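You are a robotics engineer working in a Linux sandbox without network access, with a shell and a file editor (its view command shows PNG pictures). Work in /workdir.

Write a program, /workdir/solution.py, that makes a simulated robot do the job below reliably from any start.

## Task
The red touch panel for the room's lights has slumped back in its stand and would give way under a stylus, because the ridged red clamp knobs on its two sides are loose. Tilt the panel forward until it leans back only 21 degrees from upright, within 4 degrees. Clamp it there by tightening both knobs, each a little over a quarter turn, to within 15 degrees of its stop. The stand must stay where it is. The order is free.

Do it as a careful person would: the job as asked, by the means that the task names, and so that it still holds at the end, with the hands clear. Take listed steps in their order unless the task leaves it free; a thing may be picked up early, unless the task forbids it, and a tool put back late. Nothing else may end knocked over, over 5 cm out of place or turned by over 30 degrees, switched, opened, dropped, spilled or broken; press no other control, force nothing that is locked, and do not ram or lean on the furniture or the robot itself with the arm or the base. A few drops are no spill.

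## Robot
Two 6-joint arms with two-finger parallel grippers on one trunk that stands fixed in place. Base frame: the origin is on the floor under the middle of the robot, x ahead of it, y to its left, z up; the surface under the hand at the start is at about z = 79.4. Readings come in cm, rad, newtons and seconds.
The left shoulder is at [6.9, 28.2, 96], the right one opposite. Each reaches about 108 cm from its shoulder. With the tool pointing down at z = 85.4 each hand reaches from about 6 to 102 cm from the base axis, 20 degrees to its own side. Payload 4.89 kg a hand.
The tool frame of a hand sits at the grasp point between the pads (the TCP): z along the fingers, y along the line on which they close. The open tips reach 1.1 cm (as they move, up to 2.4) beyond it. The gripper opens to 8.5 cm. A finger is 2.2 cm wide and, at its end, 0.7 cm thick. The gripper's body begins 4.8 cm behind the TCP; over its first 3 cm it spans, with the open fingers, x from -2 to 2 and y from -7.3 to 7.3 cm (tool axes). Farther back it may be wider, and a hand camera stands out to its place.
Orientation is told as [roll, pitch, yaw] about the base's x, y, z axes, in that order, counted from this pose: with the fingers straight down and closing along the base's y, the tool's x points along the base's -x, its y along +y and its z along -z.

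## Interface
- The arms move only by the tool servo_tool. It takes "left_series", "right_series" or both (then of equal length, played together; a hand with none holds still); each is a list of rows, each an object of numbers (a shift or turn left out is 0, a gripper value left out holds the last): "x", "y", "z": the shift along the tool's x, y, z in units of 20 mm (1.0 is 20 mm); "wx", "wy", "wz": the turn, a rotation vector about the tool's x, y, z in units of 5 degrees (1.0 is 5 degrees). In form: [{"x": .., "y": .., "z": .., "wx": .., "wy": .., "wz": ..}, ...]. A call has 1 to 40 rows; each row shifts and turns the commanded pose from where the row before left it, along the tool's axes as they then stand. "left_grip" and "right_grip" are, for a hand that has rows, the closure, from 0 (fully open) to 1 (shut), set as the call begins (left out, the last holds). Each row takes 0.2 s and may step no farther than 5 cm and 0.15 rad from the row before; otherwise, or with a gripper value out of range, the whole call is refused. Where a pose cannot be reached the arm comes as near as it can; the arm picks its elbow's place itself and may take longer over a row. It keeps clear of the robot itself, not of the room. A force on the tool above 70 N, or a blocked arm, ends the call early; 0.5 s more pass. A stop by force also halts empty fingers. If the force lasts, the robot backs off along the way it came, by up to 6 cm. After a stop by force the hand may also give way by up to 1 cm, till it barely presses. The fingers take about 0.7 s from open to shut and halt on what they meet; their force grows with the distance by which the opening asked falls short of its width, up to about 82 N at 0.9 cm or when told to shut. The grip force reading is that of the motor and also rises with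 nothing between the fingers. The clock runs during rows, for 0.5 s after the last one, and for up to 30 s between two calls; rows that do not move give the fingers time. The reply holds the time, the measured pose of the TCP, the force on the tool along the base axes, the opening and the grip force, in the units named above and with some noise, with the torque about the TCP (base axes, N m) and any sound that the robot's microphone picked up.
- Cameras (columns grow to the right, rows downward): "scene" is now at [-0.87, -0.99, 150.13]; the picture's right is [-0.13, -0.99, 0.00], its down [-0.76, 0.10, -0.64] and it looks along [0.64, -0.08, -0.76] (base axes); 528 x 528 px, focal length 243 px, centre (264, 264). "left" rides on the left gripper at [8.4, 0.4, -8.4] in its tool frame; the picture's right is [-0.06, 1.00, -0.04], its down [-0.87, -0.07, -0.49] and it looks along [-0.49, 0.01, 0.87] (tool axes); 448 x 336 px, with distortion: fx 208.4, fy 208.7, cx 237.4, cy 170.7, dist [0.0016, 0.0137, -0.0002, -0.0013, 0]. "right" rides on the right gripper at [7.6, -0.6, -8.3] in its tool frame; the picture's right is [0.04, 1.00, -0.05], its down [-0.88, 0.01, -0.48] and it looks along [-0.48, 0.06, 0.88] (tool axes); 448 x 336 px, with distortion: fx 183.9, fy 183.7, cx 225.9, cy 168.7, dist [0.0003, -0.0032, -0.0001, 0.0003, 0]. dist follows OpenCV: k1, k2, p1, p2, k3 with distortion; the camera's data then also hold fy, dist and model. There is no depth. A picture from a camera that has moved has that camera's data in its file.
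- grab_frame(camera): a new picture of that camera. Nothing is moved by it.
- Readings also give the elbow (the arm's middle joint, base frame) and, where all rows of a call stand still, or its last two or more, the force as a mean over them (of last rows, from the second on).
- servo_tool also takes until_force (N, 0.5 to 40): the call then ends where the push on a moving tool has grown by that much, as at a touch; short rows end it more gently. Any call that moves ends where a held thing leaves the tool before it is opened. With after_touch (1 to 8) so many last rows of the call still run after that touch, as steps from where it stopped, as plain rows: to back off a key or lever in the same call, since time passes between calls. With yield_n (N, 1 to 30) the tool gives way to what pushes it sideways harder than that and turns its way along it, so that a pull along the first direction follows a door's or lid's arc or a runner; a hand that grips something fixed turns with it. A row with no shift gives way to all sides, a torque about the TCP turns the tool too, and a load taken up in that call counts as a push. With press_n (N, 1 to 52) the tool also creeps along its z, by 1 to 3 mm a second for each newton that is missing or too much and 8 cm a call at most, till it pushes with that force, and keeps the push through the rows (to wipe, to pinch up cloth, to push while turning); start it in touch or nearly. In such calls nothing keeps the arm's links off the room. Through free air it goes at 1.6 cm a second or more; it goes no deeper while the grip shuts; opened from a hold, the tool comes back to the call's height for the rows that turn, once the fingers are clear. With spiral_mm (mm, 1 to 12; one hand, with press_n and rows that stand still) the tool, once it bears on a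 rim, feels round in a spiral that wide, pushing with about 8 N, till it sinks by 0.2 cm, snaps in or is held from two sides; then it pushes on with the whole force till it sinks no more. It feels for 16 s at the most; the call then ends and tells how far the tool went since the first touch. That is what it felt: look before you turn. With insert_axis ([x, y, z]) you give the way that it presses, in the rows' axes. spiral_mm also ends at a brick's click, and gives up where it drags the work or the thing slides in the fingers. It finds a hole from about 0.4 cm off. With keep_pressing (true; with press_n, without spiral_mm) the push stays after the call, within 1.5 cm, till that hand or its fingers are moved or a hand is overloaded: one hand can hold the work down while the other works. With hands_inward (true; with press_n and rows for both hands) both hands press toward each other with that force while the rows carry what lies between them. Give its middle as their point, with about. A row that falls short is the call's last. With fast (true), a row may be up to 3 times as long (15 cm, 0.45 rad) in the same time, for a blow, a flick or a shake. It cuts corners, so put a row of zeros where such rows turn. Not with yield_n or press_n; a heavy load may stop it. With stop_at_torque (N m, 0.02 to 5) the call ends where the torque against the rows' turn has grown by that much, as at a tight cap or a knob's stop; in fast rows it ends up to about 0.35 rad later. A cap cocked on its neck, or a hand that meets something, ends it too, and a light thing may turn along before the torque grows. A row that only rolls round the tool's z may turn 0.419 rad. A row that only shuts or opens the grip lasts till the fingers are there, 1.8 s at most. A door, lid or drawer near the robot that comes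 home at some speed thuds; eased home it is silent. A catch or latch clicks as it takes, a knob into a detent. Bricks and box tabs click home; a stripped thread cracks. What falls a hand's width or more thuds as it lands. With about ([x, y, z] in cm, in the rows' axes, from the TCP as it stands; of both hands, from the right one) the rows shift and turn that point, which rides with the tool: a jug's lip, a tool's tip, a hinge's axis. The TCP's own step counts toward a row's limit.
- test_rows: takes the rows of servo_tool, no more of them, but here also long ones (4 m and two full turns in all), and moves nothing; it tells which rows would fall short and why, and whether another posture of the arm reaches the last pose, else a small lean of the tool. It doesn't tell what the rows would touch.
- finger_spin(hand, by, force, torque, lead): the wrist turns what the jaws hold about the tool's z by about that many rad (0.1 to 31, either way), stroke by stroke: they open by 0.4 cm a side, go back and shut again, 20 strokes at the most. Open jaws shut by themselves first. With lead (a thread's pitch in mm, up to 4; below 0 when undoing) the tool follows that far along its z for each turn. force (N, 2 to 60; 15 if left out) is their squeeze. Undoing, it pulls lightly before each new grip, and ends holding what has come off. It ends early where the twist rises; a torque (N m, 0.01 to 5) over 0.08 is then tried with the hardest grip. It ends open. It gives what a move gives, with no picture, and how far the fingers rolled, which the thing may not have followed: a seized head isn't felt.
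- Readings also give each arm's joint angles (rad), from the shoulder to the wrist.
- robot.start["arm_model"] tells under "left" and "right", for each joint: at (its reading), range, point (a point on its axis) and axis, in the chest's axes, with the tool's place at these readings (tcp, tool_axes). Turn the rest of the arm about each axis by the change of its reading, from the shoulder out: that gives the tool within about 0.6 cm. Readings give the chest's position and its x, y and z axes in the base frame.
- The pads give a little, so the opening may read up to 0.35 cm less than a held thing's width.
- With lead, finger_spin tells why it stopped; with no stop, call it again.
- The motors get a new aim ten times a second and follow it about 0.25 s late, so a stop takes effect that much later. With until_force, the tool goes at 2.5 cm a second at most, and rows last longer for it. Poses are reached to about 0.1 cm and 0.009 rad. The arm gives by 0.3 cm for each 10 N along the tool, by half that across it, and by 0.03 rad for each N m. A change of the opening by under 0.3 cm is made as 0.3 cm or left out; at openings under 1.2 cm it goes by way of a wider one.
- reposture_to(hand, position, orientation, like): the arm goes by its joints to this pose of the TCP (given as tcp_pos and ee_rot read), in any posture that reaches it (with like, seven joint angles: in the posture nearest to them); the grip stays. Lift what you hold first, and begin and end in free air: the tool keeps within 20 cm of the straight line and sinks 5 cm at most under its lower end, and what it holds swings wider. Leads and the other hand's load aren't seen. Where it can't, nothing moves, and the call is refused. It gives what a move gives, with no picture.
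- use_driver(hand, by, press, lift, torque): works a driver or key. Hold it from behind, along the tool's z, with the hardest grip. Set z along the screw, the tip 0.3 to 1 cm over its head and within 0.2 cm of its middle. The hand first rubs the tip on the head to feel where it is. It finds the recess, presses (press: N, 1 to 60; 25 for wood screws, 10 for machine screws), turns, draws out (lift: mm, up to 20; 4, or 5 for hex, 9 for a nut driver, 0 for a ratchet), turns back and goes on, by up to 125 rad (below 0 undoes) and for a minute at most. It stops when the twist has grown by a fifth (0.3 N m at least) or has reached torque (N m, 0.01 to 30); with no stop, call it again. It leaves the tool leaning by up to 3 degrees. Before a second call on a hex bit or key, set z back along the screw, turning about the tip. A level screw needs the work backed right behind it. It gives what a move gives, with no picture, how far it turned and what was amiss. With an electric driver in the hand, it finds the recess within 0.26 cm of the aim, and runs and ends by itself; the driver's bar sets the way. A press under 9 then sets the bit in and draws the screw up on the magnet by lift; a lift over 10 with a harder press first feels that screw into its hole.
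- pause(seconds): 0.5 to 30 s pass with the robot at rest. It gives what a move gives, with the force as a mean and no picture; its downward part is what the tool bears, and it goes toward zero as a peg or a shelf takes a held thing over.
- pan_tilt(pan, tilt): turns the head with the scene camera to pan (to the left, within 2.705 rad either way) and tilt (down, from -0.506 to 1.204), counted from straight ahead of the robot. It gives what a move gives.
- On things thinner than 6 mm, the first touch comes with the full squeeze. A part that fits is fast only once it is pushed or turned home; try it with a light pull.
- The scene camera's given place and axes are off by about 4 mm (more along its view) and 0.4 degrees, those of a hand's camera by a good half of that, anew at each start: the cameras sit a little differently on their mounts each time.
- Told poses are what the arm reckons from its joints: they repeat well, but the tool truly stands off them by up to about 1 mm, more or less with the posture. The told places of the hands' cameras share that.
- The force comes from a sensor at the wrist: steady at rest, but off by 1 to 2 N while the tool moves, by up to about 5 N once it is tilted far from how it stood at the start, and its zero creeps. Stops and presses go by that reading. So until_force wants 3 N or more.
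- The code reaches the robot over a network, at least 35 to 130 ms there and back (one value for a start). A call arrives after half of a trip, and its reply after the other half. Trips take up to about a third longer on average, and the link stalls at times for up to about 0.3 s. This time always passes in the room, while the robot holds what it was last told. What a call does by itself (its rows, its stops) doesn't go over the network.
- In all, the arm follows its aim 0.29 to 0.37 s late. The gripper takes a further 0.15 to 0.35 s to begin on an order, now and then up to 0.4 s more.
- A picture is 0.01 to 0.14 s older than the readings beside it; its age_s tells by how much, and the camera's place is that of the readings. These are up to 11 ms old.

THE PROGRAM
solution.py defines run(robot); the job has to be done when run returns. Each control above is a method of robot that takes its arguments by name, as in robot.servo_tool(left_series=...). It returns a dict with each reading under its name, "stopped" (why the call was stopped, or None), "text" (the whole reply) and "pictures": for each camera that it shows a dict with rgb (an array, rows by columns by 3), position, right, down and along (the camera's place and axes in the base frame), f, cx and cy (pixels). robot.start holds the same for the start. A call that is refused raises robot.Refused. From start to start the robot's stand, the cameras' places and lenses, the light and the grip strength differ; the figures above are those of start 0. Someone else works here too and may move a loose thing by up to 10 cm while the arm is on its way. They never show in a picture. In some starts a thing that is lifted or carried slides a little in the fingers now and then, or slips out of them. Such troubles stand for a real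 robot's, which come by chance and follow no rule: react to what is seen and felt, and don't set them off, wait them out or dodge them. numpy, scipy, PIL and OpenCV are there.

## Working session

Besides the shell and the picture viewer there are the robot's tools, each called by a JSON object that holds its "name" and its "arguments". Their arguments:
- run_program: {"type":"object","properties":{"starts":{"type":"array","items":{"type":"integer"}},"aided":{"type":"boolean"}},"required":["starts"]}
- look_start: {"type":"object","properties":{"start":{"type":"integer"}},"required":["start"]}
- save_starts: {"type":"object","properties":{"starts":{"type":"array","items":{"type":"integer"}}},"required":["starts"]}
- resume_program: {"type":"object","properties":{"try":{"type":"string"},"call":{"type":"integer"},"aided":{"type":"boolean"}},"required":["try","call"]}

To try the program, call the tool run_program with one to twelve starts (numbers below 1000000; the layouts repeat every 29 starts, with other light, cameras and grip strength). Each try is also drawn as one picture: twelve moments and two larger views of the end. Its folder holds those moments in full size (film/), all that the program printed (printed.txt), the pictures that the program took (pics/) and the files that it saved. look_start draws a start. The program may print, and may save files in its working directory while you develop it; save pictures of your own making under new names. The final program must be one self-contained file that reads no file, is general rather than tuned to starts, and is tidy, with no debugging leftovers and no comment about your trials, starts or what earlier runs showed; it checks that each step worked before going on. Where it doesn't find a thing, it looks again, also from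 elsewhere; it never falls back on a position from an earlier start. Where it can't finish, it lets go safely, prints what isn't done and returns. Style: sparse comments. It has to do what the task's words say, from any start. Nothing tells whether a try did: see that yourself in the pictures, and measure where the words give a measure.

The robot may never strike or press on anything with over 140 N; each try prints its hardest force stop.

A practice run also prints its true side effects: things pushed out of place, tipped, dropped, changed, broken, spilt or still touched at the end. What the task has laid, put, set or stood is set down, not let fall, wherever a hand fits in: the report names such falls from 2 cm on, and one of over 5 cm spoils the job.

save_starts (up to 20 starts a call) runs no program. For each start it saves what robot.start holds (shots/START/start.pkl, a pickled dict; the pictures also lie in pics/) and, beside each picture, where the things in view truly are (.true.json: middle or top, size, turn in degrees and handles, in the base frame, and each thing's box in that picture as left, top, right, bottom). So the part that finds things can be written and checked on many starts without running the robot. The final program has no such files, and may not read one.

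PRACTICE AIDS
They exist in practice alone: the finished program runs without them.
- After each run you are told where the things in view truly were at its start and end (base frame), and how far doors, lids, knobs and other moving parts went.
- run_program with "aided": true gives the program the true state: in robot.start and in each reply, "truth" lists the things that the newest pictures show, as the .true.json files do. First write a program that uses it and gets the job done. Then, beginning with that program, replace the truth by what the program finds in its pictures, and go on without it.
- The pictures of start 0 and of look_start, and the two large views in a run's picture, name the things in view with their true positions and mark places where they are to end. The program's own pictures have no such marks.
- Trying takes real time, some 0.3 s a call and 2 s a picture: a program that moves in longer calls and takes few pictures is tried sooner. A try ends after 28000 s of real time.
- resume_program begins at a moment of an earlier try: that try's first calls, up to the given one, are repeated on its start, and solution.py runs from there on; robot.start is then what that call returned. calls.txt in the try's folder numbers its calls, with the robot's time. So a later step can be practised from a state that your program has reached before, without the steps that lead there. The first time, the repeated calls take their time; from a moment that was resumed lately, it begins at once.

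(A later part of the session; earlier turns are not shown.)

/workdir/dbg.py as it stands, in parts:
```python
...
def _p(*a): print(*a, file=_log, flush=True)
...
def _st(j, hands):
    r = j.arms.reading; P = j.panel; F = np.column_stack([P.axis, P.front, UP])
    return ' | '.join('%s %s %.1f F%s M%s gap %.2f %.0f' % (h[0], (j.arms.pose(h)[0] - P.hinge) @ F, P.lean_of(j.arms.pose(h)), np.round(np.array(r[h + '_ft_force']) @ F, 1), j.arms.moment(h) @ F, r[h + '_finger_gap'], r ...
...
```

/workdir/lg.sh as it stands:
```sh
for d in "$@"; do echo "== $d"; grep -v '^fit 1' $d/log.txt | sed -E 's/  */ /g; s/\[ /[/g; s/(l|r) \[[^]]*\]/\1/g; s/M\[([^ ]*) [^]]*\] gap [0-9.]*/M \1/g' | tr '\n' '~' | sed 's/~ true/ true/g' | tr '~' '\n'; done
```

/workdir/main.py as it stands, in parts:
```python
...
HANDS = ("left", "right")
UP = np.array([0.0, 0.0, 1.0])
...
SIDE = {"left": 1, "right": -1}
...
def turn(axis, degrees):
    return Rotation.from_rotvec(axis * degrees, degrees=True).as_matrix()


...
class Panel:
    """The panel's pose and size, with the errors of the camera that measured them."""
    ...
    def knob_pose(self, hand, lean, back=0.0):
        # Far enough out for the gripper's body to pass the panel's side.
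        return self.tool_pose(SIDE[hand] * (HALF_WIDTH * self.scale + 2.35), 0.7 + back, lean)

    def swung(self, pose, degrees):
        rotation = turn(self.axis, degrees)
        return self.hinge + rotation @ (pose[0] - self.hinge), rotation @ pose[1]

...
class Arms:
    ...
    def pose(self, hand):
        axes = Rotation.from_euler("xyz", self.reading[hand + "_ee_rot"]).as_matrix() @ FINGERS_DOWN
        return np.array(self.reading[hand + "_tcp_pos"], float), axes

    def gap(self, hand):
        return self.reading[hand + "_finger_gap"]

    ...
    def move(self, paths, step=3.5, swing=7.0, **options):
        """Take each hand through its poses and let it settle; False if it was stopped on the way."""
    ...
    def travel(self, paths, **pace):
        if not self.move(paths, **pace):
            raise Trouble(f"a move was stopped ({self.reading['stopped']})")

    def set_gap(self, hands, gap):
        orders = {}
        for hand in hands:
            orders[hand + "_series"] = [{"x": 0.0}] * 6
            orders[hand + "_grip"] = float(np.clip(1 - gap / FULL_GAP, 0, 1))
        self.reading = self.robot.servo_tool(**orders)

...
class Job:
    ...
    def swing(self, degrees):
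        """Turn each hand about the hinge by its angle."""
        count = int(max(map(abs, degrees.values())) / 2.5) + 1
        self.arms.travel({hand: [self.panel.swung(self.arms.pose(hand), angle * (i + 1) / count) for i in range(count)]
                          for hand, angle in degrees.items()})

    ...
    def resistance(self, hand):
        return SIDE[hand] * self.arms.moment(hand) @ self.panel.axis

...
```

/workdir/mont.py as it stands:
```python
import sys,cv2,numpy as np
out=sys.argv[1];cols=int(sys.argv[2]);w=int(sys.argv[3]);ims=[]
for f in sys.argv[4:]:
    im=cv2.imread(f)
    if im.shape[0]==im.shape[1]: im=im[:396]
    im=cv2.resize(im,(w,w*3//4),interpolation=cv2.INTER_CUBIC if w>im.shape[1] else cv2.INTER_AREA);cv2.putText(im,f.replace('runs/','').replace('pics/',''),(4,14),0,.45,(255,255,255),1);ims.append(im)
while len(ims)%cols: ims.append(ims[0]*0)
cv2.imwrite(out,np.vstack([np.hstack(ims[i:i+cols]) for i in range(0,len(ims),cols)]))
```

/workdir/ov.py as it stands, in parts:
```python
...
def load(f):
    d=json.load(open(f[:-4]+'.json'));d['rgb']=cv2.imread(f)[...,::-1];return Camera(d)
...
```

View /workdir/m1.png

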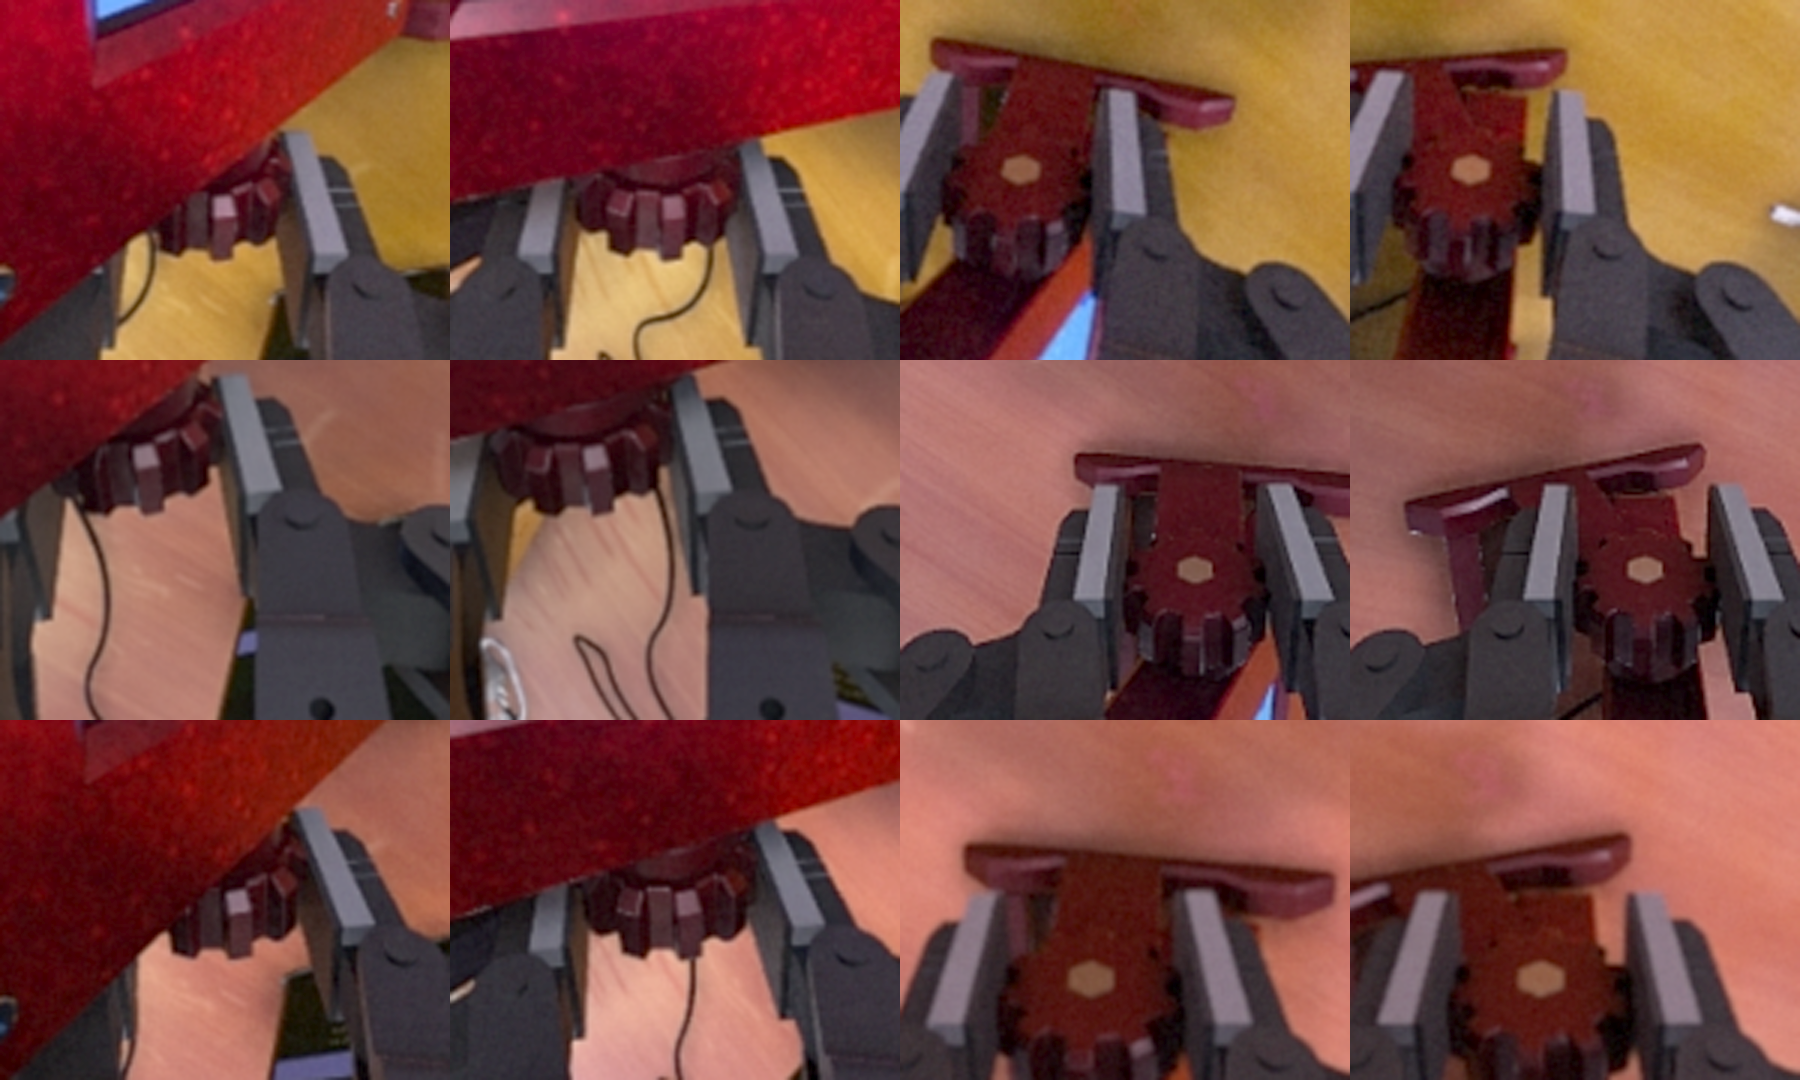

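```bash
cd /workdir; tail -5 runs/007_start1/calls.txt | cut -c1-150; python3 -c "
import pickle;print(pickle.load(open('runs/007_start1/knobs.pkl','rb'))[0].round(3).tolist())" > st1.txt; cat st1.txt
cat > xh.py <<E
def run(robot):
    j = Job(robot); j.panel = Panel($(cat st1.txt)); j.engaged = HANDS
    A = j.arms; P = j.panel; starts = {'left': -20, 'right': -10}
    def true():
        return [{t['name']: t.get('now') for t in robot.grab_frame(camera=h)['truth']}.get(h + ' clamp knob') for h in HANDS]
    def place(back=0.0, du=0.0, off=0.0, pitch=0.0):
        A.set_gap(HANDS, 5.2); ps = {}
        for h in HANDS:
            p, R = P.knob_pose(h, starts[h] - SIDE[h] * off, back); ps[h] = [(p + SIDE[h] * du * P.axis, R @ turn(np.array([0, 1.0, 0]), SIDE[h] * pitch))]
        A.travel(ps, swing=4.0); A.travel(ps); A.set_gap(HANDS, 0)
    def loosen(to=30):
        t = true(); place(off=25); j.swing({h: SIDE[h] * (to - x) for h, x in zip(HANDS, t)})
    def trial(name, wedge=0.0, **k):
        loosen(); place(**k); t0 = true()
        if wedge:
            A.travel({h: [(A.pose(h)[0], A.pose(h)[1] @ turn(UP, SIDE[h] * wedge))] for h in HANDS}, swing=2)
        m0 = [j.resistance(h) for h in HANDS]
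        j.swing({h: -SIDE[h] * 28 for h in HANDS})
        print(name, k, t0, '->', true(), np.array([j.resistance(h) for h in HANDS]) - m0, [(A.gap(h), A.reading[h + '_grasp_force']) for h in HANDS])
E
cat main.py dbg.py xh.py > solution.py; cat >> solution.py <<'E'
    trial('base')
    trial('deep', back=-1.2)
    trial('mid', back=-0.6)
    trial('tip', back=0.9)
    trial('in', du=-0.2)
    trial('wedge', wedge=6)
E
```

```text
101 130.5 s servo_tool
102 130.6 s grab_frame
103 130.7 s grab_frame
104 133.1 s servo_tool
105 135.9 s servo_tool
[79.112, 11.866, 80.181, 37.224, 20.423, 0.919, 0.255, 0.171, 0.229, -0.059, -0.281, -0.019, 0.504]
```

{"name": "resume_program", "arguments": {"try": "007_start1", "call": 104, "aided": true}}

```text
start 1: the program ran to its end; ended at 282 s after 97 calls; force stops 0; side effects: tilt knob left is still touched; tilt knob right is still touched; picture: runs/008_start1/film.png
truly, at the start (base frame, cm): touch panel middle [79.0, 12.0, 80.1], turned to 45.0 degrees (shut 21.0, open 50.0); left clamp knob middle [86.8, 17.9, 80.1], turned to 100.0 degrees (shut 0.0, open 120.0); right clamp knob middle [71.3, 5.9, 80.1], turned to 100.0 degrees (shut 0.0, open 120.0); sponge middle [76.0, -24.9, 74.6]; stylus middle [68.6, 33.3, 73.3], turned -80.0 degrees; lid middle [87.7, 45.3, 93.5], turned -85.0 degrees; computer mouse middle [75.9, 46.7, 74.8], turned -79.0 degrees; water bottle middle [87.7, 45.3, 83.4], turned -85.0 degrees
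truly, at the end (base frame, cm): touch panel middle [78.9, 12.0, 80.0], turned to 21.0 degrees (shut 21.0, open 50.0); left clamp knob middle [86.8, 17.8, 80.1], turned to 15.4 degrees (shut 0.0, open 120.0); right clamp knob middle [71.2, 6.0, 80.1], turned to 8.3 degrees (shut 0.0, open 120.0); tin lid middle [93.0, 28.7, 80.5], turned -22.0 degrees; panel stand middle [78.9, 12.0, 77.1], turned -143.0 degrees; tea tin middle [93.0, 28.7, 76.9], turned -22.0 degrees; sticker middle [102.7, 11.3, 81.4], turned -85.0 degrees; mute button middle [102.6, 13.0, 87.8], slid to -0.0 (shut 0.0, open 0.1); battery power button middle [102.7, 11.3, 87.8], slid to -0.0 (shut 0.0, open 0.1); test button middle [102.9, 9.5, 87.8], slid to -0.0 (shut 0.0, open 0.1); stylus middle [68.6, 33.3, 73.3], turned -80.0 degrees; water bottle middle [87.7, 45.3, 83.4], turned -85.0 degrees; computer mouse middle [75.9, 46.7, 74.8], turned -79.0 degrees; sponge middle [76.0, -24.9, 74.6]; backup battery middle [117.7, 12.1, 85.5], turned -85.0 degrees; far video light middle [120.3, 42.2, 90.2], turned -103.0 degrees
truly, parts that move: touch panel turns from 21 (shut) to 50 (open) degrees: 45 at the start, 21 to 45.2 on the way, 21 at the end; left clamp knob turns from 0 (shut) to 120 (open) degrees: 100 at the start, 13.4 to 100.1 on the way, 15.4 at the end; right clamp knob turns from 0 (shut) to 120 (open) degrees: 100 at the start, 8.2 to 100 on the way, 8.3 at the end; battery power button slides from 0 (shut) to 1 (open) mm: -0 at the start, -0 to -0 on the way, -0 at the end; far dimmer dial turns from -120 (shut) to 120 (open) degrees: 0 at the start, 0 to 0 on the way, 0 at the end; mute button slides from 0 (shut) to 1 (open) mm: -0 at the start, -0 to -0 on the way, -0 at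 the end; test button slides from 0 (shut) to 1 (open) mm: -0 at the start, -0 to -0 on the way, -0 at the end
base {} [21.7, 19.0] -> [15.0, 14.3] [0.1  0.05] [(3.19, 20.9), (3.19, 21.1)]
deep {'back': -1.2} [23.5, 18.9] -> [16.2, 13.2] [0.38 0.01] [(3.17, 20.8), (3.17, 20.9)]
mid {'back': -0.6} [21.6, 19.9] -> [15.8, 11.1] [0.45 0.03] [(3.17, 20.9), (3.19, 20.7)]
tip {'back': 0.9} [17.9, 21.7] -> [15.3, 11.7] [0.45 0.04] [(3.19, 20.9), (3.19, 20.7)]
in {'du': -0.2} [19.4, 19.9] -> [13.5, 8.3] [0.18 0.07] [(3.17, 20.9), (3.17, 20.9)]
wedge {} [15.6, 8.4] -> [15.4, 8.3] [0.26 0.19] [(3.24, 20.9), (3.24, 21.4)]
```

```bash
cd /workdir; cat >> xh.py <<'E'
    def sweep(a, per=2.5, hands=HANDS):
        n = int(np.ceil(abs(a) / per))
        A.travel({h: [P.swung(A.pose(h), -SIDE[h] * a * (i + 1) / n) for i in range(n)] for h in hands}, swing=8.5)
    def cyc(name, per=2.5, single=False, **k):
        place(**k); out = [true()]
        for a in (28, -28):
            if single:
                for h, o in (HANDS, HANDS[::-1]):
                    A.set_gap([o], 5.2); sweep(a, per); A.set_gap([o], 0)
                    if h == 'left': A.set_gap(HANDS, 5.2); sweep(-a, 7); A.set_gap(HANDS, 0)
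            else:
                sweep(a, per)
            out.append(true())
        print(name, k, np.array(out).T.tolist(), [(A.gap(h), A.reading[h + '_grasp_force']) for h in HANDS])
    def go(name, per=2.5, **k):
        place(**k); sweep(28, per)
        print(name, k, true(), [(A.gap(h), A.reading[h + '_grasp_force']) for h in HANDS])
E
cat main.py dbg.py xh.py > solution.py; cat >> solution.py <<'E'
    cyc('fast', per=7)
    cyc('slow', per=0.8)
    cyc('in', du=-0.25)
    cyc('out', du=0.3)
    for i in range(3): go('base')
    for i in range(3): go('fast', per=7)
    for i in range(3): go('in', du=-0.25)
E
```

```text
(no output)
```

{"name": "resume_program", "arguments": {"try": "007_start1", "call": 104, "aided": true}}

```text
start 1: the program ran to its end; ended at 322 s after 111 calls; force stops 0; side effects: tilt knob left is still touched; tilt knob right is still touched; picture: runs/009_start1/film.png
truly, at the start (base frame, cm): touch panel middle [79.0, 12.0, 80.1], turned to 45.0 degrees (shut 21.0, open 50.0); left clamp knob middle [86.8, 17.9, 80.1], turned to 100.0 degrees (shut 0.0, open 120.0); right clamp knob middle [71.3, 5.9, 80.1], turned to 100.0 degrees (shut 0.0, open 120.0); sponge middle [76.0, -24.9, 74.6]; stylus middle [68.6, 33.3, 73.3], turned -80.0 degrees; lid middle [87.7, 45.3, 93.5], turned -85.0 degrees; computer mouse middle [75.9, 46.7, 74.8], turned -79.0 degrees; water bottle middle [87.7, 45.3, 83.4], turned -85.0 degrees
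truly, at the end (base frame, cm): touch panel middle [79.0, 11.9, 80.0], turned to 21.0 degrees (shut 21.0, open 50.0); left clamp knob middle [86.9, 17.7, 80.1], turned to 11.4 degrees (shut 0.0, open 120.0); right clamp knob middle [71.3, 5.9, 80.1], turned to 6.8 degrees (shut 0.0, open 120.0); tin lid middle [93.0, 28.7, 80.5], turned -22.0 degrees; panel stand middle [79.1, 11.9, 77.1], turned -143.0 degrees; tea tin middle [93.0, 28.7, 76.9], turned -22.0 degrees; sticker middle [102.7, 11.3, 81.4], turned -85.0 degrees; mute button middle [102.6, 13.0, 87.8], slid to -0.0 (shut 0.0, open 0.1); battery power button middle [102.7, 11.3, 87.8], slid to -0.0 (shut 0.0, open 0.1); test button middle [102.9, 9.5, 87.8], slid to -0.0 (shut 0.0, open 0.1); stylus middle [68.6, 33.3, 73.3], turned -80.0 degrees; water bottle middle [87.7, 45.3, 83.4], turned -85.0 degrees; computer mouse middle [75.9, 46.7, 74.8], turned -79.0 degrees; sponge middle [76.0, -24.9, 74.6]; backup battery middle [117.7, 12.1, 85.5], turned -85.0 degrees; far video light middle [120.3, 42.2, 90.2], turned -103.0 degrees
truly, parts that move: touch panel turns from 21 (shut) to 50 (open) degrees: 45 at the start, 21 to 45 on the way, 21 at the end; left clamp knob turns from 0 (shut) to 120 (open) degrees: 100 at the start, 11.4 to 100 on the way, 11.4 at the end; right clamp knob turns from 0 (shut) to 120 (open) degrees: 100 at the start, 6.8 to 100 on the way, 6.8 at the end; mute button slides from 0 (shut) to 1 (open) mm: -0 at the start, -0 to -0 on the way, -0 at the end; battery power button slides from 0 (shut) to 1 (open) mm: -0 at the start, -0 to -0 on the way, -0 at the end; test button slides from 0 (shut) to 1 (open) mm: -0 at the start, -0 to -0 on the way, -0 at the end
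fast {} [[21.6, 14.9, 30.8], [18.9, 13.5, 20.3]] [(3.19, 20.8), (3.19, 20.9)]
slow {} [[30.8, 15.2, 17.8], [20.3, 16.7, 19.2]] [(3.19, 20.4), (3.19, 20.7)]
in {'du': -0.25} [[17.8, 12.8, 34.4], [19.1, 10.9, 15.2]] [(3.19, 20.9), (3.19, 20.9)]
out {'du': 0.3} [[34.5, 16.5, 32.2], [15.1, 14.1, 14.8]] [(3.19, 21.3), (3.17, 21.1)]
base {} [14.4, 12.9] [(3.19, 21.0), (3.19, 20.3)]
base {} [13.9, 12.3] [(3.17, 20.6), (3.19, 20.4)]
base {} [13.3, 11.9] [(3.17, 20.9), (3.19, 20.7)]
fast {} [13.1, 9.7] [(3.17, 20.8), (3.19, 20.6)]
fast {} [12.7, 9.0] [(3.17, 20.9), (3.19, 20.1)]
fast {} [12.4, 8.4] [(3.17, 20.5), (3.17, 21.0)]
in {'du': -0.25} [11.9, 7.7] [(3.17, 21.0), (3.17, 20.7)]
in {'du': -0.25} [11.7, 6.9] [(3.17, 20.1), (3.17, 20.5)]
in {'du': -0.25} [11.4, 6.8] [(3.17, 20.9), (3.17, 20.8)]
```

```bash
cd /workdir; cat main.py dbg.py xh.py > solution.py; cat >> solution.py <<'E'
    for b in (-1.8, -2.3, -2.8, -3.2):
        A.set_gap(HANDS, 5.2)
        for h in HANDS:
            A.travel({h: [P.knob_pose(h, starts[h], -1)]})
            print(A.move({h: [P.knob_pose(h, starts[h], b)]}, step=.5, until_force=6), end=' ')
        place(back=b, du=-0.1); out = [true()]; _p('deep', b, _st(j, HANDS))
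        for a in (14, 12, -26):
            sweep(a); out.append(true()); _p(a, _st(j, HANDS))
        print(b, np.array(out).T.tolist(), [(A.gap(h), A.reading[h + '_grasp_force']) for h in HANDS])
E
```

```text
(no output)
```

{"name": "resume_program", "arguments": {"try": "007_start1", "call": 104, "aided": true}}

```text
start 1: the program ran to its end; ended at 246 s after 80 calls; force stops 0; side effects: tilt knob left is still touched; tilt knob right is still touched; picture: runs/010_start1/film.png
truly, at the start (base frame, cm): touch panel middle [79.0, 12.0, 80.1], turned to 45.0 degrees (shut 21.0, open 50.0); left clamp knob middle [86.8, 17.9, 80.1], turned to 100.0 degrees (shut 0.0, open 120.0); right clamp knob middle [71.3, 5.9, 80.1], turned to 100.0 degrees (shut 0.0, open 120.0); sponge middle [76.0, -24.9, 74.6]; stylus middle [68.6, 33.3, 73.3], turned -80.0 degrees; lid middle [87.7, 45.3, 93.5], turned -85.0 degrees; computer mouse middle [75.9, 46.7, 74.8], turned -79.0 degrees; water bottle middle [87.7, 45.3, 83.4], turned -85.0 degrees
truly, at the end (base frame, cm): touch panel middle [79.0, 12.0, 80.0], turned to 21.6 degrees (shut 21.0, open 50.0); left clamp knob middle [86.8, 17.8, 80.1], turned to 63.1 degrees (shut 0.0, open 120.0); right clamp knob middle [71.2, 6.0, 80.1], turned to 27.2 degrees (shut 0.0, open 120.0); panel stand middle [79.0, 12.0, 77.1], turned -143.0 degrees; tea tin middle [93.0, 28.7, 76.9], turned -22.0 degrees; stylus middle [68.6, 33.3, 73.3], turned -80.0 degrees; backup battery middle [117.7, 12.1, 85.5], turned -85.0 degrees; far video light middle [120.3, 42.2, 90.2], turned -103.0 degrees
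truly, parts that move: touch panel turns from 21 (shut) to 50 (open) degrees: 45 at the start, 21 to 45 on the way, 21.6 at the end; left clamp knob turns from 0 (shut) to 120 (open) degrees: 100 at the start, 14.1 to 100 on the way, 63.1 at the end; right clamp knob turns from 0 (shut) to 120 (open) degrees: 100 at the start, 13.2 to 100 on the way, 27.2 at the end; mute button slides from 0 (shut) to 1 (open) mm: -0 at the start, -0 to -0 on the way, -0 at the end; battery power button slides from 0 (shut) to 1 (open) mm: -0 at the start, -0 to -0 on the way, -0 at the end; test button slides from 0 (shut) to 1 (open) mm: -0 at the start, -0 to -0 on the way, -0 at the end
True True -1.8 [[21.7, 21.6, 21.5, 23.7], [18.9, 18.9, 18.9, 19.2]] [(3.05, 9.6), (3.0, 9.7)]
True True -2.3 [[23.7, 23.6, 14.1, 51.5], [18.9, 18.9, 13.8, 17.2]] [(3.0, 9.0), (3.05, 8.5)]
True True -2.8 [[51.3, 35.9, 27.9, 60.4], [17.2, 17.1, 13.4, 25.6]] [(3.07, 8.4), (3.0, 9.6)]
True True -3.2 [[60.5, 48.3, 36.7, 63.1], [25.6, 21.9, 13.2, 27.2]] [(3.05, 9.8), (3.05, 9.3)]
```

```bash
cd /workdir; sh lg.sh runs/010*; cd runs/010_start1/pics; python3 /workdir/mont.py /workdir/m1.png 4 448 $(ls *left.png | tail -16 | sed -n '1~4p') $(ls *right.png | tail -16 | sed -n '1~4p')
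```

```text
== runs/010_start1
deep -1.8 l -20.0 F[-0.2 1.7 1.2] M -0.21 21 | r -9.9 F[0.9 -0.7 -0.1] M -0.03 21
14 l -33.8 F[-0.4 0.1 3.2] M 0.05 19 | r 4.1 F[0.5 0.3 0. ] M -0.01 18
12 l -45.7 F[0.4 1.7 0.8] M -0.01 18 | r 16.0 F[-1. 0.3 0.5] M 0.02 16
-26 l -20.0 F[1.1 1. -1. ] M -0.16 10 | r -9.7 F[-1. 0.1 -0.3] M 0.02 10
deep -2.3 l -19.9 F[0.5 0.9 1.3] M 0.03 16 | r -9.9 F[0.1 0.5 0. ] M -0.2 14
14 l -33.8 F[-0.6 0.6 0.4] M -0.04 11 | r 3.9 F[0.5 0.8 -0.4] M -0.02 11
12 l -45.3 F[-0.7 0.6 0.7] M 0.17 11 | r 15.7 F[-0.4 1.1 0.5] M -0.15 10
-26 l -20.0 F[0.1 1.7 2.3] M -0.11 9 | r -9.5 F[0.4 -0.3 2.2] M 0.04 8
deep -2.8 l -20.0 F[-0.3 1.2 0.8] M -0.08 13 | r -9.8 F[-0.1 -0.1 -0.1] M -0. 12
14 l -33.7 F[-0.7 0. 3.6] M 0.01 10 | r 3.2 F[-0. 0.1 0.5] M -0.32 10
12 l -45.8 F[0. 1.2 4.2] M 0.04 9 | r 15.2 F[-0.7 1. 2.7] M -0.31 10
-26 l -20.3 F[0.3 2.3 -0.8] M -0.08 8 | r -9.8 F[-0.6 -1. -0.3] M -0. 10
deep -3.2 l -20.3 F[-0.3 0.9 1.2] M -0.05 12 | r -10.1 F[-0.6 -0.3 0.6] M -0.06 9
14 l -34.0 F[0.2 1.1 1.4] M -0.06 10 | r 3.4 F[-1. 0.6 4.7] M -0.3 9
12 l -46.0 F[1.2 1.1 4. ] M 0.04 10 | r 15.2 F[-2.6 1.7 5.9] M -0.51 11
-26 l -20.4 F[0.8 2.7 -1. ] M -0.11 10 | r -9.8 F[-0.4 -1.1 3.3] M 0.03 9
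```

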